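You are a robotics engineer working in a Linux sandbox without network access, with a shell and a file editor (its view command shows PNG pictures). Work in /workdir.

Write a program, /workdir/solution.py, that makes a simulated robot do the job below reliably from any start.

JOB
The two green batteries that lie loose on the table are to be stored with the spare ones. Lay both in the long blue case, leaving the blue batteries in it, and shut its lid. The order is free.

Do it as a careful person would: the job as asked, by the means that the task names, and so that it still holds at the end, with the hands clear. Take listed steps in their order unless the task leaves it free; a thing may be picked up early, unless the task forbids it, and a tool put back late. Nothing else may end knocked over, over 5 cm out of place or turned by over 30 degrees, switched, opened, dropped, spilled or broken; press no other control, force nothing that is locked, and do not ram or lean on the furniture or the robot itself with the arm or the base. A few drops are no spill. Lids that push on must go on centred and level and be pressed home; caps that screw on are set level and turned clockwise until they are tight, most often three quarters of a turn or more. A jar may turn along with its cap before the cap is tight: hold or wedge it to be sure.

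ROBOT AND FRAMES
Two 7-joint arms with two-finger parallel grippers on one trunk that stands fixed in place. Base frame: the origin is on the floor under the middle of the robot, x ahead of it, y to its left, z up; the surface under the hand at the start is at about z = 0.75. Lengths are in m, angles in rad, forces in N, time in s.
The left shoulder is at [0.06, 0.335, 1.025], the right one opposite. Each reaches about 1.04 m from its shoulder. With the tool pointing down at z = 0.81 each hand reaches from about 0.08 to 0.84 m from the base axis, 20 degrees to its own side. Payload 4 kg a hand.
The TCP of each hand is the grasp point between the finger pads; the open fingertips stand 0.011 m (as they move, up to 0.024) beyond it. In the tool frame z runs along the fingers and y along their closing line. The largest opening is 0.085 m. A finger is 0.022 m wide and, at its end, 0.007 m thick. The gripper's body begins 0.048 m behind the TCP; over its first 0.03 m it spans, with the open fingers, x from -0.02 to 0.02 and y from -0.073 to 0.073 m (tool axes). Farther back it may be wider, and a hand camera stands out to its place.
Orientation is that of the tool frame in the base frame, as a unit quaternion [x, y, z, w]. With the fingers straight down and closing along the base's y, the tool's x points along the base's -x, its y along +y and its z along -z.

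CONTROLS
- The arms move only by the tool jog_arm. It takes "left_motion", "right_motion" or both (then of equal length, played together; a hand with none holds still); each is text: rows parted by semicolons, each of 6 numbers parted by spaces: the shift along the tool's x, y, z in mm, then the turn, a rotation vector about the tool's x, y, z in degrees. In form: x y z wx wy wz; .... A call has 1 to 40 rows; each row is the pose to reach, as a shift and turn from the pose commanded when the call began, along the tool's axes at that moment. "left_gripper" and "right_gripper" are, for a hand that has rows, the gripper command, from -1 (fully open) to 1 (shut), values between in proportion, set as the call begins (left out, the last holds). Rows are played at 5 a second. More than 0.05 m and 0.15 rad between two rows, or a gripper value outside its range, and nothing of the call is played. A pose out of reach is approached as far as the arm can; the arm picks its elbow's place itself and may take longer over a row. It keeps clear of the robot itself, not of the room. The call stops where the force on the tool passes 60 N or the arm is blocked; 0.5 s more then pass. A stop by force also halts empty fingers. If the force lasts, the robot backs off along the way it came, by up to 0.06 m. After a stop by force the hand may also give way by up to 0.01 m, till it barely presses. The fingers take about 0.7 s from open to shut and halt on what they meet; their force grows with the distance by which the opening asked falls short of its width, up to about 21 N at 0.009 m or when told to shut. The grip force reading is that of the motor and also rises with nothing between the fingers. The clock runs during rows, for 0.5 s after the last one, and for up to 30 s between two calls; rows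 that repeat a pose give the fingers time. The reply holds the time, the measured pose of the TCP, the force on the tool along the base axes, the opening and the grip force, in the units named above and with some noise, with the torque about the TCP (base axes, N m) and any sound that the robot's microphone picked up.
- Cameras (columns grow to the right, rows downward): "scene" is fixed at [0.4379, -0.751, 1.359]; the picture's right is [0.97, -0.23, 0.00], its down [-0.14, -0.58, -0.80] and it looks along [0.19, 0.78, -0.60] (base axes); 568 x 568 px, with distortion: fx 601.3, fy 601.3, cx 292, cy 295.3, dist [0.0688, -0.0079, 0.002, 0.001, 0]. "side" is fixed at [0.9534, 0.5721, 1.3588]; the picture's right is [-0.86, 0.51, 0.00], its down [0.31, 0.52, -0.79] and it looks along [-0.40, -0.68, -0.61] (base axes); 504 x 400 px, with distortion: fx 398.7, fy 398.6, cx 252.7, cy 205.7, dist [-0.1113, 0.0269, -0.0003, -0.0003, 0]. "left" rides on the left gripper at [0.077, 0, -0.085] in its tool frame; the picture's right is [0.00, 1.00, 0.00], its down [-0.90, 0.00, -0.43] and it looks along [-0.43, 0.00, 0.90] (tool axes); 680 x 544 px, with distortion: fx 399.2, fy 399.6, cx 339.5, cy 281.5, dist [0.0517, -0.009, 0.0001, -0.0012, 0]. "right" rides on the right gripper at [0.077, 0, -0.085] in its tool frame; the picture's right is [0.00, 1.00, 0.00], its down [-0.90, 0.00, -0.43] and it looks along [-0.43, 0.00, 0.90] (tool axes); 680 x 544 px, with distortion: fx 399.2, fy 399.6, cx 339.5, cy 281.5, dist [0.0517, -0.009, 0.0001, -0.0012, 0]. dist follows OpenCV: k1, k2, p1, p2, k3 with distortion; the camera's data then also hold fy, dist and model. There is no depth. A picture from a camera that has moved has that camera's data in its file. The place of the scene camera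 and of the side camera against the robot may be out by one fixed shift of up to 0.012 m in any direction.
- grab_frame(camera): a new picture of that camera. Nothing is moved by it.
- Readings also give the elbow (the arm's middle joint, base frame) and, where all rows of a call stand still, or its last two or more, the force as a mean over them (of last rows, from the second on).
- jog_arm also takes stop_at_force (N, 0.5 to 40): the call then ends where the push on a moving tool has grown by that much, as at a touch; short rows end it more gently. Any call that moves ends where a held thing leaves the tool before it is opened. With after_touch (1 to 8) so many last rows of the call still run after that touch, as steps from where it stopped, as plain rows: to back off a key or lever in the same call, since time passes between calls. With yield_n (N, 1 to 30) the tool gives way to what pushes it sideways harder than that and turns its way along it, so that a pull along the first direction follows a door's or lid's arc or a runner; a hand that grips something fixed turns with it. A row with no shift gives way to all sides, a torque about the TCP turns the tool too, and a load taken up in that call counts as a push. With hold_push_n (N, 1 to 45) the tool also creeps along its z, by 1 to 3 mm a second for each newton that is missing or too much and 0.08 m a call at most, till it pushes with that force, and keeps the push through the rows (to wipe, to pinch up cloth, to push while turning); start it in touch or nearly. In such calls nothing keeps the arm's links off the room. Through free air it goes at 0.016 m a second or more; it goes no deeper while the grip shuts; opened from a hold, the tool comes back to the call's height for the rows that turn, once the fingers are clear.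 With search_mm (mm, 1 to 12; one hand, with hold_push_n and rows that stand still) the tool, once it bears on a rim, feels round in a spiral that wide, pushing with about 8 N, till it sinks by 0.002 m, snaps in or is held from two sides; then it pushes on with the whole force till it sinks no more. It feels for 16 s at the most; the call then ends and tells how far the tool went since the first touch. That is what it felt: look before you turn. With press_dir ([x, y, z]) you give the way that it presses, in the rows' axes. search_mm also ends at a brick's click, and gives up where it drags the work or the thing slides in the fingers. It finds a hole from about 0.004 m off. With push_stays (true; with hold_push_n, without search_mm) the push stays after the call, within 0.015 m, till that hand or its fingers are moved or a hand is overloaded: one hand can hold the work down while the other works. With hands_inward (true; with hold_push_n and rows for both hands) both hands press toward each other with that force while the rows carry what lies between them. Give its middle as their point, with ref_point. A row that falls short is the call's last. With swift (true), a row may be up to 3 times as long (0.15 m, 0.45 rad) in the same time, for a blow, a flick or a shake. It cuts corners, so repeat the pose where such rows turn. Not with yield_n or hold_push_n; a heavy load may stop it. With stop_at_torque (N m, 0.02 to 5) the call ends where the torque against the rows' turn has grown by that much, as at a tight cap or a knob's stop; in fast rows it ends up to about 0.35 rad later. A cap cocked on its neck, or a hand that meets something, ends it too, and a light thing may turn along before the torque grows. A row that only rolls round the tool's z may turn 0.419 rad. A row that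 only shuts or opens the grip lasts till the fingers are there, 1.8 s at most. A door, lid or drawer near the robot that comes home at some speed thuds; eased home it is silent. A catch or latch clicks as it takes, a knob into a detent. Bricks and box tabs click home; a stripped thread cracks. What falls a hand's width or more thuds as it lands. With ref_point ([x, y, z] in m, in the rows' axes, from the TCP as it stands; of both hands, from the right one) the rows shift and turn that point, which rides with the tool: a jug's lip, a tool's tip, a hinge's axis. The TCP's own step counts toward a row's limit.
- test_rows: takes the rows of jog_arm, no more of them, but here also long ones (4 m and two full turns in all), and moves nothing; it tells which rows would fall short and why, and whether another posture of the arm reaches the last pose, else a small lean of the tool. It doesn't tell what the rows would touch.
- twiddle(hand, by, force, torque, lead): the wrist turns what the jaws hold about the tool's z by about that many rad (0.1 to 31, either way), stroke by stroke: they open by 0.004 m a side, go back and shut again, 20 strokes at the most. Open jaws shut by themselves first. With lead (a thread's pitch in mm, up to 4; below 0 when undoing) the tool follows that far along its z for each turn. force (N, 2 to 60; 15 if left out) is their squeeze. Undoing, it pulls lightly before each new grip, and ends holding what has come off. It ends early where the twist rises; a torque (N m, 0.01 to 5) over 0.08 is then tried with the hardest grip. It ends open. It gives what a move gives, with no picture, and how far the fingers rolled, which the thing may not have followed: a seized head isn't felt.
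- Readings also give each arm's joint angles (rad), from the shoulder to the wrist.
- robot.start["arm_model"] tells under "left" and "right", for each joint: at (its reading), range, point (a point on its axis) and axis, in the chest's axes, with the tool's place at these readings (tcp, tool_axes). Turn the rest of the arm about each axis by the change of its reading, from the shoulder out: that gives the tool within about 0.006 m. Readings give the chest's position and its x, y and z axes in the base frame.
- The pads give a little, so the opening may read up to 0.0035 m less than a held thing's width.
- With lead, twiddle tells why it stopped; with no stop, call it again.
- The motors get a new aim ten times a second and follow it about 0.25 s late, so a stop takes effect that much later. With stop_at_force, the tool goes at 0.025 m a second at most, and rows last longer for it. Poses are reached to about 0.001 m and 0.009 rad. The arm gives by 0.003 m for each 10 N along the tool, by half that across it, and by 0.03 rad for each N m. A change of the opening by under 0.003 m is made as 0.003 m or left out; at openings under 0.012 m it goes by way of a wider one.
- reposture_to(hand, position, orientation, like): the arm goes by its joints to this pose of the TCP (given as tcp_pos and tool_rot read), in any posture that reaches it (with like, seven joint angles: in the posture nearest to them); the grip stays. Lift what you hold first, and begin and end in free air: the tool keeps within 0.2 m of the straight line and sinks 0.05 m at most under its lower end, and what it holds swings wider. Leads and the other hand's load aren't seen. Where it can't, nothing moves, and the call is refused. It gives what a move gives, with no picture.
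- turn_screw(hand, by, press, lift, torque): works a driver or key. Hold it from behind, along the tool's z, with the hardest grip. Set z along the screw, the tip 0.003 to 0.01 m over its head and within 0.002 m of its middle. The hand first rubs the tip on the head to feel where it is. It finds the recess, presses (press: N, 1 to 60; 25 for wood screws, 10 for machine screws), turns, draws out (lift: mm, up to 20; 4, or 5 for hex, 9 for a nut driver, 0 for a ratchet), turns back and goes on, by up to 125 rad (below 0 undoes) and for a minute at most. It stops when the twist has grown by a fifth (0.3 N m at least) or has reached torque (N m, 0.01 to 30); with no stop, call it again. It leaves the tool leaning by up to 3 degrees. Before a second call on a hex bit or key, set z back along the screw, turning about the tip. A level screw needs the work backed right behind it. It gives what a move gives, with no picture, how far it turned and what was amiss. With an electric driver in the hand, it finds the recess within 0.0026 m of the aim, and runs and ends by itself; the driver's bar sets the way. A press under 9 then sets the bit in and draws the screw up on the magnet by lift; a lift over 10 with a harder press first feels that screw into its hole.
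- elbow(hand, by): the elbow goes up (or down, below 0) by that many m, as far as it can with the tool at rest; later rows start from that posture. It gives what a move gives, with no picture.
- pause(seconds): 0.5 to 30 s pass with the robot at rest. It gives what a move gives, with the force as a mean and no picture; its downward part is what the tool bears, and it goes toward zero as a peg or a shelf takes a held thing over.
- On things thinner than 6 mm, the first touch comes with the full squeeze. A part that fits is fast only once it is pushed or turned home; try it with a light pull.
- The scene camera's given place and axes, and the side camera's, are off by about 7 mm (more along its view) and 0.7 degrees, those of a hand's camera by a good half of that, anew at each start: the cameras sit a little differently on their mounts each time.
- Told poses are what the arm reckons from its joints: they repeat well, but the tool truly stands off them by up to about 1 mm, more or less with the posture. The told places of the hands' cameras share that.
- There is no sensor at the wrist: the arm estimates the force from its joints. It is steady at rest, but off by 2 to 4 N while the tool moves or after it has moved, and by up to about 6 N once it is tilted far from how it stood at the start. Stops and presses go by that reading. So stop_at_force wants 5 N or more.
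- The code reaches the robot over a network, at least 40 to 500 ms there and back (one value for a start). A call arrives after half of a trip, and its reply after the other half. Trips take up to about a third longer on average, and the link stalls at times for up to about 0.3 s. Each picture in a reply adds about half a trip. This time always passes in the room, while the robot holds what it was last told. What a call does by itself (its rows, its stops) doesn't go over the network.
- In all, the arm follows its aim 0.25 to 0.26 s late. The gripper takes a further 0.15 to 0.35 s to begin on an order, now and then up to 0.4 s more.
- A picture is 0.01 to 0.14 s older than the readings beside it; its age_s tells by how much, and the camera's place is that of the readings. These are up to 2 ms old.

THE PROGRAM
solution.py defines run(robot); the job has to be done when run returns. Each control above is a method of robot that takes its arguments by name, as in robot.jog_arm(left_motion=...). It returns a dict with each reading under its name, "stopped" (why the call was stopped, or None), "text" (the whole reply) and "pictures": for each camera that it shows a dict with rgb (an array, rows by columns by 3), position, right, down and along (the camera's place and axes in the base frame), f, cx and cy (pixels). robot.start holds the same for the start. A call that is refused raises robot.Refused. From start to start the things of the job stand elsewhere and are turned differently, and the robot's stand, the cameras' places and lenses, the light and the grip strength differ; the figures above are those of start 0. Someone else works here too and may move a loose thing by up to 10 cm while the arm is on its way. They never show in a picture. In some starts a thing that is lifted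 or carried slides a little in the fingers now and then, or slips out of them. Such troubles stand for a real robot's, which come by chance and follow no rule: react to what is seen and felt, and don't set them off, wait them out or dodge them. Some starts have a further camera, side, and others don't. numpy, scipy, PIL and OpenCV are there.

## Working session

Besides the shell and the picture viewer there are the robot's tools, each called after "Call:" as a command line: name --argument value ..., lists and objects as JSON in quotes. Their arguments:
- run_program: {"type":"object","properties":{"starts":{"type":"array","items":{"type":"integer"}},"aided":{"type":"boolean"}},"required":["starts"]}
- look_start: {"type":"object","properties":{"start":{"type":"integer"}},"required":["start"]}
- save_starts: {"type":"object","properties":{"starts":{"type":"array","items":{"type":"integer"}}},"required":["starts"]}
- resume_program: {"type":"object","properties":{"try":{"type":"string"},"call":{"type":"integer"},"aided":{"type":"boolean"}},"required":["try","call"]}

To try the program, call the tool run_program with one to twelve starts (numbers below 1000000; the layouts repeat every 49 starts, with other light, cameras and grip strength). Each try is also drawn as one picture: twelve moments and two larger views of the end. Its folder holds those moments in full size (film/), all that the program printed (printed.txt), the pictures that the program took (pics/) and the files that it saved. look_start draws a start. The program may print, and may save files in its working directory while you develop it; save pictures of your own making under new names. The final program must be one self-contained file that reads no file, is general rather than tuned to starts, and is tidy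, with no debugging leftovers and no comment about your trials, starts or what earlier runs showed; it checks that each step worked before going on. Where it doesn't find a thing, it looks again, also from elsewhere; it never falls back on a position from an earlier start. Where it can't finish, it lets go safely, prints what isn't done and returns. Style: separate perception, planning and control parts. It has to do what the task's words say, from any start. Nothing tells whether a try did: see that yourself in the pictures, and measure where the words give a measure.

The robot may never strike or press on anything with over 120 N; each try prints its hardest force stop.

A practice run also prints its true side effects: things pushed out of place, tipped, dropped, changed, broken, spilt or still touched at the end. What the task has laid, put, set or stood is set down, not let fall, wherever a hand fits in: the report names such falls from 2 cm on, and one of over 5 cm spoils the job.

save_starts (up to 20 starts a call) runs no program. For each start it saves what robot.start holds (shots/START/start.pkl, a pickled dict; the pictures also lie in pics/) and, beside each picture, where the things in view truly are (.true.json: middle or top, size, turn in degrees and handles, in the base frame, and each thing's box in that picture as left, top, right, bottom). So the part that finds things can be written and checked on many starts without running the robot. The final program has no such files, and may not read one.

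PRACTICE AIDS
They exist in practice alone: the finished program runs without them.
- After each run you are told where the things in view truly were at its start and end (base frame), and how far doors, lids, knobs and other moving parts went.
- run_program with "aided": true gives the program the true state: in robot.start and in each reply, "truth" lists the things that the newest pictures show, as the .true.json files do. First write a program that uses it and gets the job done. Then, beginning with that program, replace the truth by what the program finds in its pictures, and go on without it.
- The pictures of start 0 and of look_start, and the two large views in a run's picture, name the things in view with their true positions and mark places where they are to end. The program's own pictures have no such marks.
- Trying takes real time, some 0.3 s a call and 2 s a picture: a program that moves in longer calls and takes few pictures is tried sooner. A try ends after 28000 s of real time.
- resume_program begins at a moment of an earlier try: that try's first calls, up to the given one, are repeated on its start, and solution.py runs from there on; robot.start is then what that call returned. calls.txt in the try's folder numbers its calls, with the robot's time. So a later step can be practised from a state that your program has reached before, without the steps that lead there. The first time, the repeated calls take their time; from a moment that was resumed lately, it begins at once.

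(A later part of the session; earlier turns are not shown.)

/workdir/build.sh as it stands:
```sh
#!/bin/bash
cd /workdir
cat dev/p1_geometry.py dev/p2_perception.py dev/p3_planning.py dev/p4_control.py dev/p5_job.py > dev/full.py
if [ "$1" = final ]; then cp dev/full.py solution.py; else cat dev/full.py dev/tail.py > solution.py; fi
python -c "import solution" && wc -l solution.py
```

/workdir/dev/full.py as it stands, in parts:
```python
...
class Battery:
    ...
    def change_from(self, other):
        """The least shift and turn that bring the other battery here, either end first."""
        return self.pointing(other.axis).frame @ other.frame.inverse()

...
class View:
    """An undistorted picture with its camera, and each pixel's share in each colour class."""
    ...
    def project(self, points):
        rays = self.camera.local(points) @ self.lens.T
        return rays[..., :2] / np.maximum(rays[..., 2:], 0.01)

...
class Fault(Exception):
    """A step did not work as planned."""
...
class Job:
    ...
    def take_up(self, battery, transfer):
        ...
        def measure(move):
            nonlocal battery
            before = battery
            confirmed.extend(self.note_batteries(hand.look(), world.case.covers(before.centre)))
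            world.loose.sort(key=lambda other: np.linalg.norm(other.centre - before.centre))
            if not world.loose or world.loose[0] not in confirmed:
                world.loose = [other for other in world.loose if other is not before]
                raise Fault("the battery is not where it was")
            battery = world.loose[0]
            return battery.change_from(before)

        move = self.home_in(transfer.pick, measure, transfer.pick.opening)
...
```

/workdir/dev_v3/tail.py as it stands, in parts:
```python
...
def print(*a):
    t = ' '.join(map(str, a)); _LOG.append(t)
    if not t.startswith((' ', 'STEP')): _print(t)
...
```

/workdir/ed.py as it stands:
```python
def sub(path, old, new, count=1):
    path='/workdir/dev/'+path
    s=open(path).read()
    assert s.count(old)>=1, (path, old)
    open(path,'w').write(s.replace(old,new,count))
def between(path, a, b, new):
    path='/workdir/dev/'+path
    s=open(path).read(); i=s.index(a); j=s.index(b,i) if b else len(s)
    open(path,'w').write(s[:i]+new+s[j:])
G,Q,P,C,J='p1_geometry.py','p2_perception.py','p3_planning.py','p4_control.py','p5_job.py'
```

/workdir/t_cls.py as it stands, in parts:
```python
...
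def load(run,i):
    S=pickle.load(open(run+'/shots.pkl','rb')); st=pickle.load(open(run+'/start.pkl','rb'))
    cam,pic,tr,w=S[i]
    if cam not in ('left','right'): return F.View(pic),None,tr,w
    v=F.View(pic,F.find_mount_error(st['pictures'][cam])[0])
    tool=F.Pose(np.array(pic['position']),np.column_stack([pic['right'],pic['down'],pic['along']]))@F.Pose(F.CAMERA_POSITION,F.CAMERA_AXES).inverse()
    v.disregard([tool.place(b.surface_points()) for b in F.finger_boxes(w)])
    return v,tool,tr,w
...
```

View /workdir/pics/end.png

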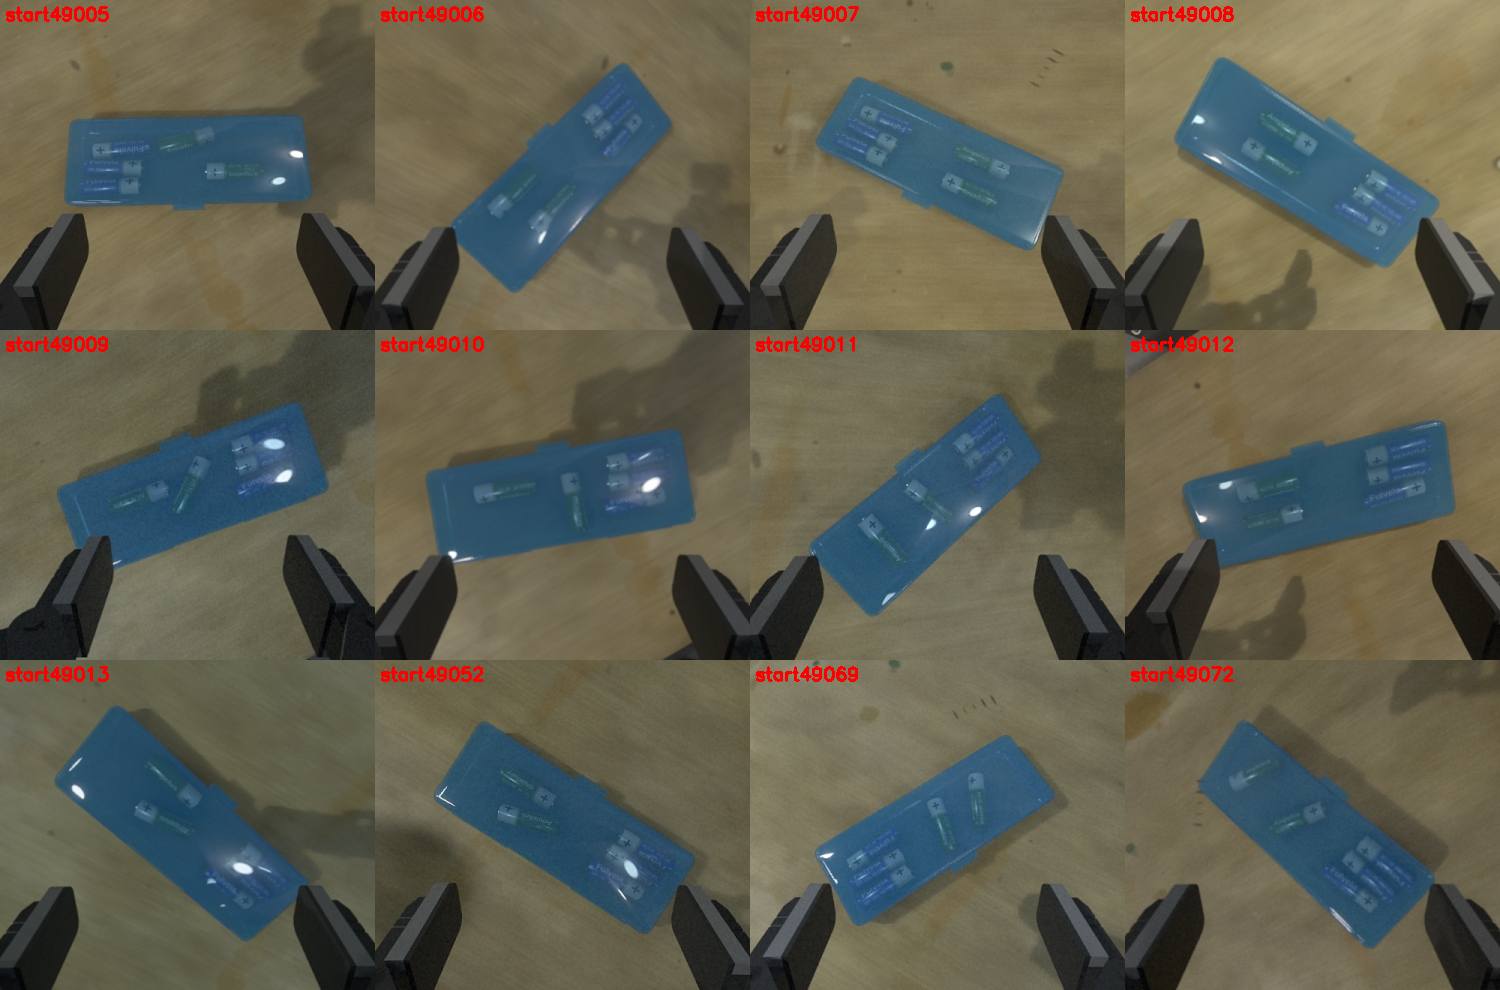

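```bash
cd /workdir && cat dev/p2_perception.py; cat plan_all.txt
```

```text
# ======================================================================================
# Perception
# ======================================================================================

def ramp(value, low, high):
    return np.clip((value - low) / (high - low), 0, 1)


def climb(score, start, steps, halvings):
    """Maximise a score by a pattern search whose steps are halved that many times."""
    best = np.array(start, float)
    best_score = score(best)
    moves = np.vstack([np.diag(steps), -np.diag(steps)])
    for _ in range(halvings + 1):
        for _ in range(40):
            origin = best
            for move in moves:
                trial = score(best + move)
                if trial > best_score:
                    best, best_score = best + move, trial
            if best is origin:
                break
            trial = score(2 * best - origin)
            if trial > best_score:
                best, best_score = 2 * best - origin, trial
        moves = moves / 2
    return best, best_score


class View:
    """An undistorted picture with its camera, and each pixel's share in each colour class."""

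    def __init__(self, picture, mount_error=None):
        self.camera = Pose(np.array(picture["position"]),
                           np.column_stack([picture["right"], picture["down"], picture["along"]]))
        if mount_error is not None:
            self.camera = self.camera @ mount_error
        self.lens = np.array([[picture["f"], 0, picture["cx"]],
                              [0, picture.get("fy", picture["f"]), picture["cy"]], [0, 0, 1]])
        distortion = np.array(picture.get("dist", np.zeros(5)), float)
        self.rgb = cv2.undistort(np.ascontiguousarray(picture["rgb"]), self.lens, distortion).astype(np.float32)
        self.shape = self.rgb.shape[:2]
        self._classify()

    def _classify(self):
        """Colours are taken relative to the table's wood, which removes the light's cast."""
        smooth = cv2.GaussianBlur(self.rgb, (0, 0), 0.8)
        logs = np.log(smooth + 4)
        red, blue = logs[..., 0] - logs[..., 1], logs[..., 2] - logs[..., 1]
        woody = (red - blue > 0.22) & (smooth.sum(axis=2) > 60)
        if woody.any():
            red, blue = red - np.median(red[woody]), blue - np.median(blue[woody])
        tint = -(red + 0.3 * blue)
        lit = ramp(smooth.max(axis=2), 10, 22)
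        cool, tinted = ramp(blue, 0.10, 0.22), ramp(tint, 0.06, 0.15)
        self.green = lit * ramp(tint - np.maximum(blue, 0), 0.08, 0.20)
        self.blue = lit * ramp(blue + 0.5 * red, 0.36, 0.46) * ramp(blue, 0.5, 0.6)
        self.wood = lit * (1 - cool) * (1 - tinted)
        self.cyan = lit * cool * tinted * (1 - self.green) * (1 - self.blue)
        self.pale = lit * cool * (1 - tinted) * (1 - self.blue)

    def project(self, points):
        rays = self.camera.local(points) @ self.lens.T
        return rays[..., :2] / np.maximum(rays[..., 2:], 0.01)

    def onto_level(self, pixels, z):
        """Where the rays through these pixels meet the level z."""
        pixels = np.asarray(pixels, float)
        rays = np.column_stack([pixels, np.ones(len(pixels))]) @ np.linalg.inv(self.lens).T @ self.camera.axes.T
        return self.camera.position + rays * (z - self.camera.position[2]) / np.minimum(rays[:, 2:], -0.02)

    def sample(self, image, points):
        return map_coordinates(image, np.moveaxis(self.project(points), -1, 0)[::-1], order=1)

    def silhouette(self, solids):
        """The pixels that these convex solids cover, as a window of the picture and a mask in it."""
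        outlines = [self.project(solid) for solid in solids]
        corners = np.vstack(outlines)
        low = np.clip(corners.min(axis=0), 0, np.subtract(self.shape[::-1], 1)).astype(int)
        high = np.clip(corners.max(axis=0) + 2, low + 1, self.shape[::-1]).astype(int)
        mask = np.zeros((high - low)[::-1], np.uint8)
        for outline in outlines:
            hull = cv2.convexHull(np.round((outline - low) * 16).astype(np.int32))
            cv2.fillConvexPoly(mask, hull, 1, shift=4)
        return (slice(low[1], high[1]), slice(low[0], high[0])), mask

    def disregard(self, solids):
        """Grey things, such as the fingers, take on the colours of the table and the floor: leave them out."""
        window, mask = self.silhouette(solids)
        for image in (self.wood, self.cyan, self.pale):
            image[window] *= 1 - mask

    def total(self, image, solids):
        window, mask = self.silhouette(solids)
        return cv2.mean(image[window], mask)[0] * cv2.countNonZero(mask)

    def area(self, solid):
        return max(cv2.contourArea(cv2.convexHull(self.project(solid).astype(np.float32))), 1.0)

    def blobs(self, image, z, smallest, largest):
        """Each patch of a class whose area at level z is in this range, as points at that level."""
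        count, labels, stats, centres = cv2.connectedComponentsWithStats((image > 0.5).astype(np.uint8))
        for label in range(1, count):
            middle, right, below = self.onto_level(centres[label] + [(0, 0), (1, 0), (0, 1)], z)
            area = stats[label, cv2.CC_STAT_AREA] * abs(np.cross(right - middle, below - middle)[2])
            if stats[label, cv2.CC_STAT_AREA] >= 8 and smallest < area < largest and in_workspace(middle):
                yield self.onto_level(np.argwhere(labels == label)[:, ::-1], z)


def in_workspace(point):
    return 0.25 < point[0] < 1.15 and abs(point[1]) < 0.65


def find_mount_error(picture):
    """How a hand's camera sits off its told place, from the outline of the open fingertips."""
    view = View(picture)
    near, far, inner, outer, tip = 0.0089, -0.0106, 0.0426, 0.0509, 0.01145
    edges = np.array([[(near, outer, tip - 0.0055), (near, outer, tip - 0.0007)],
                      [(near, outer - 0.0007, tip), (near, inner + 0.0009, tip)],
                      [(near - 0.003, inner, tip), (far + 0.004, inner, tip)],
                      [(far, inner, tip - 0.004), (far, inner, tip - 0.020)]])
    edges = np.vstack([edges, edges[:, ::-1] * (1, -1, 1)])
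    vividness = 2 * view.rgb.max(axis=2) - view.rgb.min(axis=2)

    def error_pose(values):
        return Pose(values[:3], turn(Z, values[3]))

    def contrast(values, image, reach):
        view.camera = Pose(CAMERA_POSITION, CAMERA_AXES) @ error_pose(values)
        start, end = view.project(edges[:, 0]), view.project(edges[:, 1])
        along = (end - start) / np.linalg.norm(end - start, axis=1, keepdims=True)
        across = reach * along[:, ::-1] * (-1, 1)
        pixels = np.linspace(start, end, 12)
        outside, inside = (map_coordinates(image, (pixels + side * across).T[::-1], order=1) for side in (1, -1))
        return np.tanh(np.maximum(outside - inside, 0) / 60).mean()

    found = np.zeros(4)
    for reach in (10, 4, 1.5):
        image = cv2.GaussianBlur(vividness, (0, 0), reach / 2)
        steps = reach * np.array([0.0003, 0.0003, 0.0005, 0.002 if reach < 10 else 0])
        found, quality = climb(lambda values: contrast(values, image, reach), found, steps, 3)
    return error_pose(found), quality


def case_evidence(view):
    return view.cyan + 0.3 * view.blue - view.wood - 0.15 * view.pale


def case_match(view, case, expected=False):
    """How well the case's silhouette agrees with the cyan in a picture, from 0 to 1.

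    A good part of it has to show, unless the case is expected just there."""
    window, mask = view.silhouette(case.solids())
    inside = np.zeros(view.shape, bool)
    inside[window] = mask > 0
    _, labels = cv2.connectedComponents((view.cyan > 0.5).astype(np.uint8))
    touched = np.isin(labels, labels[inside & (labels > 0)])
    agreed = view.cyan[inside].sum()
    disputed = view.wood[inside].sum() + view.cyan[touched & ~inside].sum()
    enough = max(agreed, min(0.35 * view.area(case.solids()[0]), 0.05 * inside.size))
    return (enough if expected else agreed) / (enough + disputed)


def fit_case(views, guess, step=0.004, halvings=4, free_lid=False):
    """The case near the guess that explains these pictures best, and its score."""
    middle = guess.frame.position
    evidence = [(view, case_evidence(view), np.sum((view.camera.position - middle) ** 2) / view.lens[0, 0] ** 2)
                for view in views]

    def score(values):
        solids = replace(guess, **dict(zip(("x", "y", "yaw", "lid"), values))).solids()
        return sum(weight * view.total(image, solids) for view, image, weight in evidence)

    count = 4 if free_lid else 3
    start, steps = (guess.x, guess.y, guess.yaw, guess.lid), (step, step, 12 * step, 20 * step)
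    values, best = climb(score, start[:count], steps[:count], halvings)
    return replace(guess, **dict(zip(("x", "y", "yaw", "lid"), values))), best


def find_case(views, lid):
    """Search the pictures for the case; None if nothing there has its shape."""
    seeds = []
    for view in views:
        for patch in view.blobs(view.cyan, TABLE_Z + 0.03, 0.004, 0.07):
            middle = patch.mean(axis=0)
            if all(np.linalg.norm(middle - seed) > 0.07 for seed in seeds):
                seeds.append(middle)
    rough = [fit_case(views, Case(x, y, yaw, lid), 0.016, 1)
             for (x, y, _), yaw in product(seeds, np.arange(12) * 30 * DEG)]
    rough.sort(key=lambda fit: -fit[1])
    fine = sorted((fit_case(views, case, 0.004, 2) for case, _ in rough[:8]), key=lambda fit: -fit[1])
    for case, _ in fine:
        if max(case_match(view, fit_case([view], case, 0.004, 1)[0]) for view in views) > 0.88:
            return case
    return None


def track_case(view, before, free_lid):
    """The case in a close picture, at or near the place where it stood before; None if it isn't there."""
    lids = [before.lid, *np.array([5, 40, 70, 80, 88]) * DEG] if free_lid else [before.lid]
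    case, _ = max((fit_case([view], replace(before, lid=lid), 0.002, 3, free_lid) for lid in lids),
                  key=lambda fit: fit[1])
    unmoved = case.frame.gap(before.frame)[0] < 0.004
    if case_match(view, case, unmoved) > (0.75 if unmoved else 0.88):
        return case
    return find_case([view], before.lid)


class CaseWatch:
    """Tells from a fixed camera whether the case has left its place, even while an arm hides a part of it."""

    def __init__(self, view, case):
        self.case, _ = fit_case([view], case)
        self.usual = self._stray(view, case.lid)

    def _stray(self, view, lid):
        """How much of the case's colour shows beside its place, as a share of the tray's area."""
        around = Box.spanning((-0.2, -0.14, 0), (0.2, 0.14, 0.1)).carried_by(self.case.frame).surface_points()
        solids = replace(self.case, lid=lid).solids()
        return (view.total(view.cyan, [around]) - view.total(view.cyan, solids)) / view.area(solids[0])

    def sees_a_move(self, view, lid):
        return self._stray(view, lid) > self.usual + 0.15


def find_spares(view, case):
    """Boxes, in the case's frame, round the blue batteries that lie in the tray."""
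    corner = np.array([CASE_WALL - CASE_HALF_LENGTH, CASE_WALL - CASE_HALF_WIDTH])
    spots = corner + 0.001 * np.moveaxis(np.indices(np.round(-2000 * corner).astype(int)), 0, -1)
    cells = case.frame.place(np.dstack([spots, np.full(spots.shape[:2], CASE_WALL + BATTERY_RADIUS)]))
    blue, pale = (np.uint8(view.sample(image, cells) > 0.5) for image in (view.blue, view.pale))
    blue = cv2.morphologyEx(blue, cv2.MORPH_OPEN, np.ones((2, 2)))
    joined = cv2.morphologyEx(blue | pale & cv2.dilate(blue, np.ones((39, 39))), cv2.MORPH_CLOSE, np.ones((5, 5)))
    count, labels = cv2.connectedComponents(joined)
    patches = [spots[labels == label] for label in range(1, count) if blue[labels == label].sum() > 120]
    return [Box.spanning(np.r_[patch.min(axis=0) - 0.002, CASE_WALL],
                         np.r_[patch.max(axis=0) + 0.002, CASE_WALL + 2 * BATTERY_RADIUS]) for patch in patches]


class BatteryEvidence:
    """What a picture tells of green batteries near a point, with their lettering and gloss filled in."""

    def __init__(self, view, point):
        pixels = 0.003 * view.lens[0, 0] / np.linalg.norm(point - view.camera.position)
        disc = cv2.getStructuringElement(cv2.MORPH_ELLIPSE, (2 * int(np.clip(pixels, 1, 15)) + 1,) * 2)
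        self.view = view
        self.green = cv2.morphologyEx(view.green, cv2.MORPH_CLOSE, disc)
        self.body = self.green - (1 - self.green) * (view.wood + 0.5 * (view.cyan + view.pale + view.blue))
        self.cap = 0.5 * (view.pale - view.wood - 0.3 * view.cyan) - self.green

    def _over_side(self, image, battery, start, end):
        """The sum of an image over a stretch of the battery's side, without the end that faces the camera."""
        facing = end if battery.axis @ (self.view.camera.position - battery.centre) > 0 else start
        return (self.view.total(image, [battery.stretch(start, end)])
                - self.view.total(image, [battery.stretch(facing, facing)]))

    def score(self, battery):
        return (self._over_side(self.body, battery, 0, GREEN_LENGTH)
                + self._over_side(self.cap, battery, GREEN_LENGTH, BATTERY_LENGTH - 0.001))

    def match(self, battery):
        """How far the picture shows a green cylinder with a white cap there, from 0 to 1."""
        view = self.view
        body = battery.stretch(0.004, GREEN_LENGTH - 0.004, radius=0.0055)
        cap = battery.stretch(GREEN_LENGTH + 0.006, BATTERY_LENGTH - 0.004, radius=0.005)
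        halo = battery.stretch(-0.012, BATTERY_LENGTH + 0.012, radius=0.018)
        filled = view.total(self.green, [body]) / view.area(body)
        whole = view.total(self.green, [battery.stretch(-0.002, GREEN_LENGTH + 0.002, radius=0.009)])
        alone = whole / max(view.total(self.green, [halo]), 1.0)
        capped = view.total(view.pale + view.cyan, [cap]) / view.area(cap)
        return min(filled, 1.0) * ramp(alone, 0.3, 0.65) * (0.3 + 0.7 * ramp(capped, 0.1, 0.5))


def covering(patch):
    """The two lying batteries, one each way round, whose green part lies along a patch."""
    middle = patch.mean(axis=0)
    along = heading(bearing(np.linalg.svd(patch - middle, full_matrices=False)[2][0]))
    return [Battery.about_green(middle, way * along) for way in (1, -1)]


def fit_one(evidence, patch):
    def lying(values):
        return Battery.about_green(np.r_[values[:2], patch[0, 2]], heading(values[2]))

    fits = [climb(lambda values: evidence.score(lying(values)), (*patch.mean(axis=0)[:2], bearing(guess.axis)),
                  (0.003, 0.003, 0.2), 4) for guess in covering(patch)]
    return lying(max(fits, key=lambda fit: fit[1])[0])


def fit_two(evidence, patch):
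    """Two batteries that touch, by the best of many cuts through their common patch."""
    cuts = [np.array_split(patch[np.argsort(patch @ heading(angle))], 2) for angle in np.arange(18) * 10 * DEG]
    pairs = [[max(covering(half), key=evidence.score) for half in halves] for halves in cuts]
    return max(pairs, key=lambda pair: sum(map(evidence.score, pair)))


def find_batteries(view, case):
    """The green batteries that lie in view, on the table or in the case, each with its match."""
    joined = cv2.morphologyEx(view.green, cv2.MORPH_CLOSE, np.ones((3, 3)))
    found = []
    for patch in view.blobs(joined, TABLE_Z + BATTERY_RADIUS, 0.00012, 0.0018):
        if case is not None and case.covers(patch.mean(axis=0)):
            patch = view.onto_level(view.project(patch), TABLE_Z + CASE_WALL + BATTERY_RADIUS)
        evidence = BatteryEvidence(view, patch.mean(axis=0))
        batteries = [fit_one(evidence, patch)]
        if len(patch) > 1.4 * view.area(batteries[0].stretch(0, GREEN_LENGTH)):
            batteries = fit_two(evidence, patch)
        found += [(battery, evidence.match(battery)) for battery in batteries]
    return distinct([pair for pair in found if pair[1] > 0.5], 0.008)


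def as_it_rests(view, battery, case, spares):
    """A battery seen over the case: on the tray's floor, or else higher up, on the rim or on the spares."""
    def crosses_rim(candidate):
        core = np.abs(case.frame.local(candidate.stretch(0.006, BATTERY_LENGTH - 0.006, radius=0.0)))
        return np.any(core[:, :2] > (CASE_HALF_LENGTH - CASE_WALL, CASE_HALF_WIDTH - CASE_WALL))

    cap = battery.stretch(GREEN_LENGTH + 0.004, BATTERY_LENGTH - 0.004, radius=0.003)
    if crosses_rim(battery) and view.sample(view.pale, cap).mean() < 0.3:
        # The cap doesn't show through the lid, so it is at the end where there is room for it.
        battery = Battery(battery.centre - (BATTERY_LENGTH - GREEN_LENGTH) * battery.axis, -battery.axis)
    if crosses_rim(battery) or any(box.distance(case.frame.local(battery.centre)) < -0.005 for box in spares):
        level = TABLE_Z + CASE_HEIGHT + BATTERY_RADIUS
        return Battery(view.onto_level(view.project([battery.centre]), level)[0], battery.axis)
    return battery


def lies_in_the_open(view, battery):
    """Whether the table or the case, rather than some other thing, shows all round a battery."""
    around = battery.centre + 0.035 * np.roll(RING, -1, axis=1)
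    return view.sample(view.wood + view.cyan, around).mean() > 0.4


def find_held(view, tool, expected):
    """The battery between the fingers, in the tool frame, as it may have slid from where it is expected."""
    evidence = BatteryEvidence(view, tool.place(expected.centre))
    area = view.area(expected.carried_by(tool).stretch(0, GREEN_LENGTH))

    def slid(values):
        return Battery(expected.centre + values[0] * X + values[1] * Z, turn(Y, values[2]) @ expected.axis)

    def score(values):
        return evidence.score(slid(values).carried_by(tool)) / area - 0.03 * np.sum(np.abs(values) / steps)

    steps = (0.004, 0.004, 0.15)
    return slid(climb(score, np.zeros(3), steps, 4)[0])


def distinct(matches, spacing):
    """Of batteries nearer to each other than the spacing, keep the best match."""
    kept = []
    for battery, match in sorted(matches, key=lambda pair: -pair[1]):
        if all(np.linalg.norm(battery.centre - other.centre) > spacing for other, _ in kept):
            kept.append((battery, match))
    return kept


class TableMap:
    """Where pictures have shown the bare table, on a grid."""
    CORNER, CELL, SHAPE = np.array([0.1, -0.8]), 0.005, (240, 320)

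    def __init__(self):
        spots = self.CORNER + self.CELL * np.moveaxis(np.indices(self.SHAPE), 0, -1)
        self.cells = np.dstack([spots, np.full(self.SHAPE, TABLE_Z)])
        self.bare = np.zeros(self.SHAPE, np.uint8)
        self.distances = np.zeros(self.SHAPE)

    def add(self, view):
        self.bare |= view.sample(view.wood, self.cells) > 0.5
        speckless = cv2.morphologyEx(self.bare, cv2.MORPH_CLOSE, np.ones((3, 3)))
        self.distances = self.CELL * cv2.distanceTransform(speckless, cv2.DIST_L2, 3)

    def room(self, points):
        """How far the bare table reaches all round each point."""
        return map_coordinates(self.distances, np.moveaxis((points[..., :2] - self.CORNER) / self.CELL, -1, 0), order=0)
1 OK E0 [r c0.0 t0] [r c0.9 t0] [ 28 -16] y0 d1 low1 0.15m 126d 0.1s | S20 [l c0.6 t20] RELAY[l c0.9 t20] [-15 173] y175 d1 low1 0.32m 41d 0.2s | E15 [r c0.1 t15] [r c1.6 t30] [36 16] y180 d2 low1 0.49m 50d 0.5s | push l c0.0 t0
2 OK S15+ [r c1.8 t15] [r c2.0 t21] [8 0] y90 d4 low1 0.25m 124d 0.1s | S54 [l c3.0 t54] RELAY[l c2.3 t54] [ 32 175] y10 d1 low1 0.37m 134d 0.1s | S0+ [r c1.7 t0] [r c2.5 t20] [52  0] y90 d5 low1 0.55m 100d 0.2s | push r c0.3 t24
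4 OK OPEN l c2.1 t43 | E15 [r c0.1 t15] RELAY[r c0.0 t0] [103 310] y71 d1 low1 0.22m 129d 0.1s | S15+ [l c1.3 t15] [l c5.7 t40] [52  0] y120 d7 low1 0.43m 183d 0.2s | S30+ [l c1.6 t30] [l c12.1 t44] [16 -4] y120 d14 low2 0.27m 264d 0.2s | push l c1.4 t52
20 OK E28 [r c0.4 t28] [r c2.3 t50] [24 12] y180 d0 low1 0.39m 138d 0.1s | S30 [l c1.5 t30] RELAY[l c0.7 t30] [-125 -179] y117 d1 low1 0.42m 140d 0.2s | E54 [r c1.3 t54] [r c2.5 t50] [ 20 -12] y180 d0 HIGH4 0.2s | push l c0.7 t34
23 OK S39 [r c1.1 t39] [r c2.3 t40] [8 0] y60 d2 low1 0.22m 124d 0.1s | E0 [l c0.0 t0] RELAY[l c0.1 t0] [-241   28] y160 d1 low1 0.38m 2d 0.1s | S45+ [r c2.1 t45] [r c2.4 t40] [60  0] y60 d4 low1 0.35m 174d 0.1s | push l c0.3 t24
24 OK E39 [l c0.9 t39] [l c1.0 t0] [ 24 -20] y180 d1 low1 0.33m 166d 0.1s | S30 [l c0.8 t30] RELAY[l c0.9 t30] [-186 -141] y142 d1 low1 0.38m 69d 0.1s | E15 [l c0.1 t15] [l c2.6 t14] [20  4] y180 d5 low1 0.25m 68d 0.1s | push l c0.0 t0
36 OK OPEN l c0.3 t24 | E28 [r c0.4 t28] RELAY[r c0.0 t0] [-84 200] y91 d1 low1 0.36m 92d 0.2s | E15 [l c0.1 t15] [l c1.6 t10] [ 44 -12] y0 d0 low1 0.49m 133d 1.1s | E47 [l c1.0 t47] [l c3.7 t10] [48 16] y0 d5 low1 0.35m 133d 0.2s | push l c0.3 t24
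37 OK E0 [r c0.0 t0] [r c0.9 t0] [ 36 -16] y180 d1 low1 0.40m 180d 1.7s | E0 [l c0.1 t0] RELAY[l c0.0 t0] [-31 195] y6 d1 low1 0.40m 77d 0.1s | E15 [r c0.1 t15] [r c1.6 t30] [40 16] y0 d2 low1 0.49m 223d 0.3s | push r c0.0 t0
39 OK E15 [r c0.1 t15] [r c2.3 t10] [ 20 -16] y0 d5 low1 0.52m 79d 0.6s | OPEN r c0.2 t12 | S20 [l c0.8 t20] RELAY[l c0.2 t20] [-42 227] y145 d1 low1 0.31m 60d 0.6s | E15 [r c0.1 t15] [r c2.1 t14] [24 12] y0 d5 low1 0.51m 173d 0.4s | push r c0.2 t12
40 OK E47 [r c1.2 t47] [r c1.1 t20] [ 24 -16] y180 d0 low1 0.19m 49d 0.5s | S20 [l c1.0 t20] RELAY[l c0.7 t20] [ -51 -171] y166 d1 low1 0.57m 70d 0.1s | E15 [r c0.1 t15] [r c1.6 t30] [20 16] y180 d2 low1 0.20m 56d 0.2s | push l c0.8 t34
42 OK E0 [r c0.1 t0] RELAY[r c0.5 t0] [203 156] y47 d1 low1 0.47m 25d 0.1s | S0 [l c0.4 t0] [l c1.5 t10] [60 -4] y90 d2 low1 0.27m 53d 0.2s | S0+ [l c1.2 t0] [l c2.2 t20] [16  0] y90 d5 low1 0.42m 186d 0.6s | push l c0.3 t24
43 OK E54 [l c1.3 t54] [l c0.5 t10] [ 32 -16] y180 d0 HIGH4 1.0s | E15 [l c0.1 t15] [l c1.6 t30] [24 16] y180 d2 low1 0.54m 185d 1.5s | push l c0.0 t0
46 OK S39 [r c1.1 t39] [r c1.9 t39] [4 0] y60 d1 low1 0.24m 152d 0.1s | E28 [l c0.4 t28] RELAY[l c0.0 t0] [-276  -58] y18 d1 low1 0.33m 108d 0.1s | S47 [r c1.4 t47] [r c1.7 t47] [52  0] y60 d1 low1 0.35m 130d 0.1s | push l c0.9 t34
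47 OK S-10 [r c1.4 t10] [r c0.7 t10] [60  0] y90 d1 low1 0.16m 56d 0.1s | E39 [l c0.7 t39] RELAY[l c0.7 t0] [-183  146] y65 d1 low1 0.34m 74d 0.1s | S-10 [r c0.5 t10] [r c0.9 t10] [12  0] y105 d1 low2 0.41m 340d 0.9s | push l c0.2 t12
51 OK S54 [l c3.0 t54] RELAY[l c1.6 t54] [ 32 175] y10 d1 low1 0.37m 134d 0.1s | S15+ [r c1.3 t15] [r c2.0 t21] [8 0] y90 d4 low1 0.50m 120d 0.2s | E28 [r c0.5 t28] RELAY[r c1.1 t10] [ 32 175] y70 d0 low1 0.53m 110d 0.2s | S0+ [r c2.0 t0] [r c2.5 t20] [52  0] y90 d5 low1 0.56m 40d 0.2s | push r c0.3 t24
53 OK OPEN l c2.1 t43 | S15+ [l c1.3 t15] [l c5.7 t40] [52  0] y120 d7 low2 0.23m 231d 0.2s | E15 [r c0.1 t15] RELAY[r c0.0 t0] [103 310] y71 d1 low1 0.22m 129d 0.2s | S30+ [l c1.6 t30] [l c12.1 t44] [16 -4] y120 d14 low1 0.47m 194d 0.3s | push l c1.4 t52
55 OK E28 [l c0.4 t28] [l c0.7 t10] [ 40 -16] y180 d0 low1 0.25m 169d 0.1s | E39 [r c0.8 t39] RELAY[r c0.7 t0] [ 67 185] y16 d1 low1 0.27m 66d 0.1s | E15 [l c0.1 t15] [l c1.6 t30] [32 16] y180 d2 low1 0.41m 61d 0.2s | push r c0.2 t12
56 OK E0 [l c0.0 t0] [l c1.4 t10] [ 44 -12] y0 d1 low1 0.13m 13d 0.1s | S54 [r c2.2 t54] RELAY[r c1.3 t54] [ 227 -119] y176 d1 low1 0.39m 168d 0.1s | E15 [l c0.1 t15] [l c1.7 t30] [44 16] y180 d2 low1 0.23m 49d 0.1s | push l c0.8 t34
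57 OK E0 [l c0.0 t0] [l c0.9 t0] [ 32 -16] y0 d1 low1 0.16m 23d 0.2s | E28 [r c0.6 t28] RELAY[r c0.1 t0] [ 69 176] y154 d1 low1 0.31m 71d 0.2s | E15 [l c0.1 t15] [l c1.6 t30] [28 16] y180 d2 low1 0.43m 71d 0.3s | push l c0.0 t0
58 OK E28 [l c0.5 t28] [l c0.7 t10] [ 24 -16] y0 d0 low1 0.21m 154d 0.1s | S30 [r c0.8 t30] RELAY[r c0.5 t30] [-245  -50] y100 d1 low1 0.25m 61d 0.2s | E15 [l c0.1 t15] [l c2.2 t20] [24 12] y0 d0 low1 0.27m 115d 0.2s | push l c0.0 t0
59 OK S10 [l c0.5 t10] [l c1.8 t10] [60 -4] y90 d5 low1 0.11m 16d 0.1s | E15 [r c0.3 t15] RELAY[r c1.4 t0] [-243  -66] y110 d1 low1 0.24m 123d 0.1s | S-10 [r c0.5 t10] [r c2.0 t14] [8 0] y90 d2 low2 0.26m 223d 0.1s | push l c0.1 t12
62 OK E39 [l c0.9 t39] [l c1.0 t0] [ 44 -20] y180 d1 HIGH4 0.2s | E39 [r c0.7 t39] RELAY[r c1.1 t10] [-220 -122] y163 d0 low1 0.15m 55d 0.1s | E28 [l c0.4 t28] [l c2.0 t10] [20  4] y15 d0 low1 0.27m 63d 0.1s | push l c0.0 t0
63 OK E28 [l c0.7 t28] [l c0.7 t10] [ 24 -16] y180 d0 low1 0.53m 38d 0.3s | S30 [r c0.8 t30] RELAY[r c1.1 t30] [ 129 -175] y154 d1 low1 0.27m 174d 0.1s | E15 [r c0.1 t15] [r c1.6 t30] [32 16] y180 d2 low1 0.21m 71d 0.1s | push l c0.3 t12
69 OK S47 [l c3.6 t47] [l c2.5 t47] [4 0] y45 d1 low1 0.50m 134d 0.2s | S39 [r c1.6 t39] [r c1.8 t40] [60  0] y60 d2 HIGH4 0.2s | push l c0.7 t34
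72 OK E0 [l c0.0 t0] RELAY[l c0.1 t0] [-241   28] y160 d1 low1 0.38m 2d 0.2s | S39 [r c1.1 t39] [r c2.3 t40] [8 0] y60 d2 low1 0.29m 163d 0.1s | S45+ [r c2.1 t45] [r c2.4 t40] [60  0] y60 d4 low1 0.26m 130d 0.1s | push l c0.3 t24
```

```bash
cd /workdir && python - <<'EOF'
import pickle,cv2,numpy as np
exec(open('dev/full.py').read())
d=pickle.load(open('runs/020_start49005/start.pkl','rb'))
print(list(d['pictures']))
p=d['pictures']['side'];v=View(p)
uv=v.project(np.array([[0.9937,-0.5847,0.757]])) if hasattr(v,'project') else None
print(uv)
im=cv2.cvtColor(p['rgb'],cv2.COLOR_RGB2BGR)
im=cv2.resize(im,None,fx=2,fy=2,interpolation=cv2.INTER_CUBIC)
u,vv=np.array(uv).reshape(-1)[:2]*2
cv2.circle(im,(int(u),int(vv)),25,(0,0,255),1)
cv2.imwrite('pics/fp.png',im)
EOF
```

```text
['scene', 'right', 'left', 'side']
[[ 36.63578899 141.51764444]]
```

View /workdir/pics/fp.png

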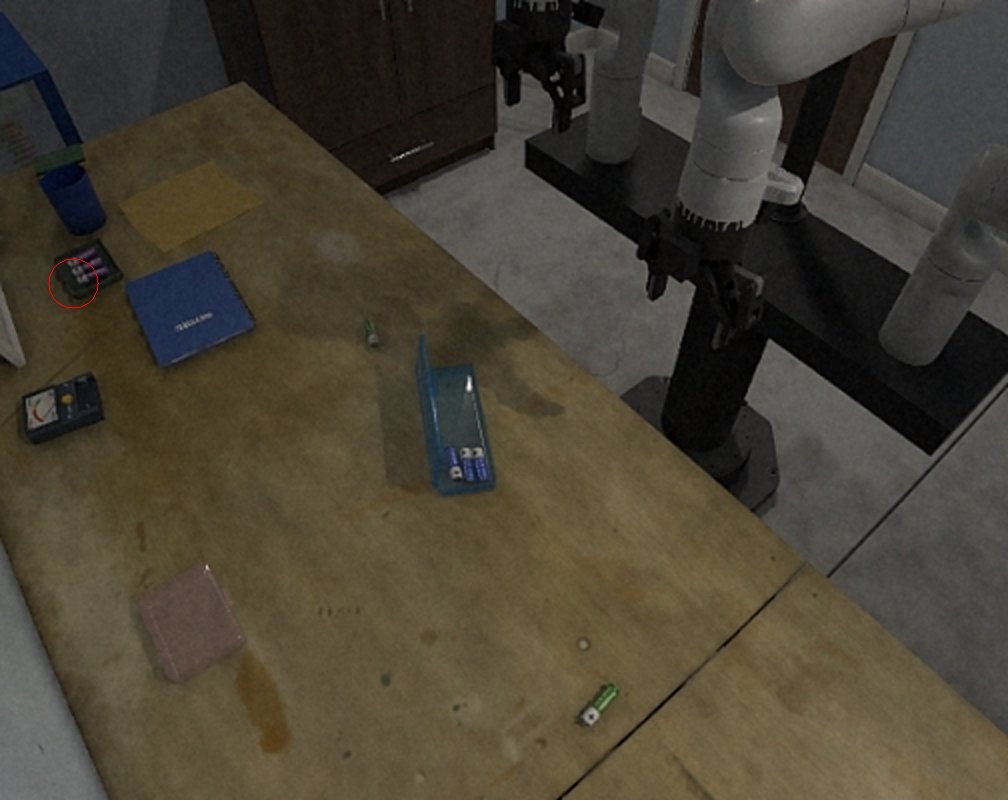

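```bash
cd /workdir && python - <<'EOF'
from ed import *
sub(J,'''            world.loose.sort(key=lambda other: np.linalg.norm(other.centre - before.centre))
            if not world.loose or world.loose[0] not in confirmed:
                world.loose = [other for other in world.loose if other is not before]
                raise Fault("the battery is not where it was")
            battery = world.loose[0]
            return battery.change_from(before)
''','''            battery = min(world.loose, key=lambda other: np.linalg.norm(other.centre - before.centre), default=None)
            if battery not in confirmed:
                world.loose = [other for other in world.loose if other is not before]
                raise Fault("the battery is not where it was")
            world.loose.sort(key=lambda other: other is not battery)
            return battery.change_from(before)
''')
EOF
./build.sh && awk 'length>120' dev/full.py; tail -n 14 plan_all.txt
```

```text
1722 solution.py
43 OK E54 [l c1.3 t54] [l c0.5 t10] [ 32 -16] y180 d0 HIGH4 1.0s | E15 [l c0.1 t15] [l c1.6 t30] [24 16] y180 d2 low1 0.54m 185d 1.5s | push l c0.0 t0
46 OK S39 [r c1.1 t39] [r c1.9 t39] [4 0] y60 d1 low1 0.24m 152d 0.1s | E28 [l c0.4 t28] RELAY[l c0.0 t0] [-276  -58] y18 d1 low1 0.33m 108d 0.1s | S47 [r c1.4 t47] [r c1.7 t47] [52  0] y60 d1 low1 0.35m 130d 0.1s | push l c0.9 t34
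47 OK S-10 [r c1.4 t10] [r c0.7 t10] [60  0] y90 d1 low1 0.16m 56d 0.1s | E39 [l c0.7 t39] RELAY[l c0.7 t0] [-183  146] y65 d1 low1 0.34m 74d 0.1s | S-10 [r c0.5 t10] [r c0.9 t10] [12  0] y105 d1 low2 0.41m 340d 0.9s | push l c0.2 t12
51 OK S54 [l c3.0 t54] RELAY[l c1.6 t54] [ 32 175] y10 d1 low1 0.37m 134d 0.1s | S15+ [r c1.3 t15] [r c2.0 t21] [8 0] y90 d4 low1 0.50m 120d 0.2s | E28 [r c0.5 t28] RELAY[r c1.1 t10] [ 32 175] y70 d0 low1 0.53m 110d 0.2s | S0+ [r c2.0 t0] [r c2.5 t20] [52  0] y90 d5 low1 0.56m 40d 0.2s | push r c0.3 t24
53 OK OPEN l c2.1 t43 | S15+ [l c1.3 t15] [l c5.7 t40] [52  0] y120 d7 low2 0.23m 231d 0.2s | E15 [r c0.1 t15] RELAY[r c0.0 t0] [103 310] y71 d1 low1 0.22m 129d 0.2s | S30+ [l c1.6 t30] [l c12.1 t44] [16 -4] y120 d14 low1 0.47m 194d 0.3s | push l c1.4 t52
55 OK E28 [l c0.4 t28] [l c0.7 t10] [ 40 -16] y180 d0 low1 0.25m 169d 0.1s | E39 [r c0.8 t39] RELAY[r c0.7 t0] [ 67 185] y16 d1 low1 0.27m 66d 0.1s | E15 [l c0.1 t15] [l c1.6 t30] [32 16] y180 d2 low1 0.41m 61d 0.2s | push r c0.2 t12
56 OK E0 [l c0.0 t0] [l c1.4 t10] [ 44 -12] y0 d1 low1 0.13m 13d 0.1s | S54 [r c2.2 t54] RELAY[r c1.3 t54] [ 227 -119] y176 d1 low1 0.39m 168d 0.1s | E15 [l c0.1 t15] [l c1.7 t30] [44 16] y180 d2 low1 0.23m 49d 0.1s | push l c0.8 t34
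57 OK E0 [l c0.0 t0] [l c0.9 t0] [ 32 -16] y0 d1 low1 0.16m 23d 0.2s | E28 [r c0.6 t28] RELAY[r c0.1 t0] [ 69 176] y154 d1 low1 0.31m 71d 0.2s | E15 [l c0.1 t15] [l c1.6 t30] [28 16] y180 d2 low1 0.43m 71d 0.3s | push l c0.0 t0
58 OK E28 [l c0.5 t28] [l c0.7 t10] [ 24 -16] y0 d0 low1 0.21m 154d 0.1s | S30 [r c0.8 t30] RELAY[r c0.5 t30] [-245  -50] y100 d1 low1 0.25m 61d 0.2s | E15 [l c0.1 t15] [l c2.2 t20] [24 12] y0 d0 low1 0.27m 115d 0.2s | push l c0.0 t0
59 OK S10 [l c0.5 t10] [l c1.8 t10] [60 -4] y90 d5 low1 0.11m 16d 0.1s | E15 [r c0.3 t15] RELAY[r c1.4 t0] [-243  -66] y110 d1 low1 0.24m 123d 0.1s | S-10 [r c0.5 t10] [r c2.0 t14] [8 0] y90 d2 low2 0.26m 223d 0.1s | push l c0.1 t12
62 OK E39 [l c0.9 t39] [l c1.0 t0] [ 44 -20] y180 d1 HIGH4 0.2s | E39 [r c0.7 t39] RELAY[r c1.1 t10] [-220 -122] y163 d0 low1 0.15m 55d 0.1s | E28 [l c0.4 t28] [l c2.0 t10] [20  4] y15 d0 low1 0.27m 63d 0.1s | push l c0.0 t0
63 OK E28 [l c0.7 t28] [l c0.7 t10] [ 24 -16] y180 d0 low1 0.53m 38d 0.3s | S30 [r c0.8 t30] RELAY[r c1.1 t30] [ 129 -175] y154 d1 low1 0.27m 174d 0.1s | E15 [r c0.1 t15] [r c1.6 t30] [32 16] y180 d2 low1 0.21m 71d 0.1s | push l c0.3 t12
69 OK S47 [l c3.6 t47] [l c2.5 t47] [4 0] y45 d1 low1 0.50m 134d 0.2s | S39 [r c1.6 t39] [r c1.8 t40] [60  0] y60 d2 HIGH4 0.2s | push l c0.7 t34
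72 OK E0 [l c0.0 t0] RELAY[l c0.1 t0] [-241   28] y160 d1 low1 0.38m 2d 0.2s | S39 [r c1.1 t39] [r c2.3 t40] [8 0] y60 d2 low1 0.29m 163d 0.1s | S45+ [r c2.1 t45] [r c2.4 t40] [60  0] y60 d4 low1 0.26m 130d 0.1s | push l c0.3 t24
```

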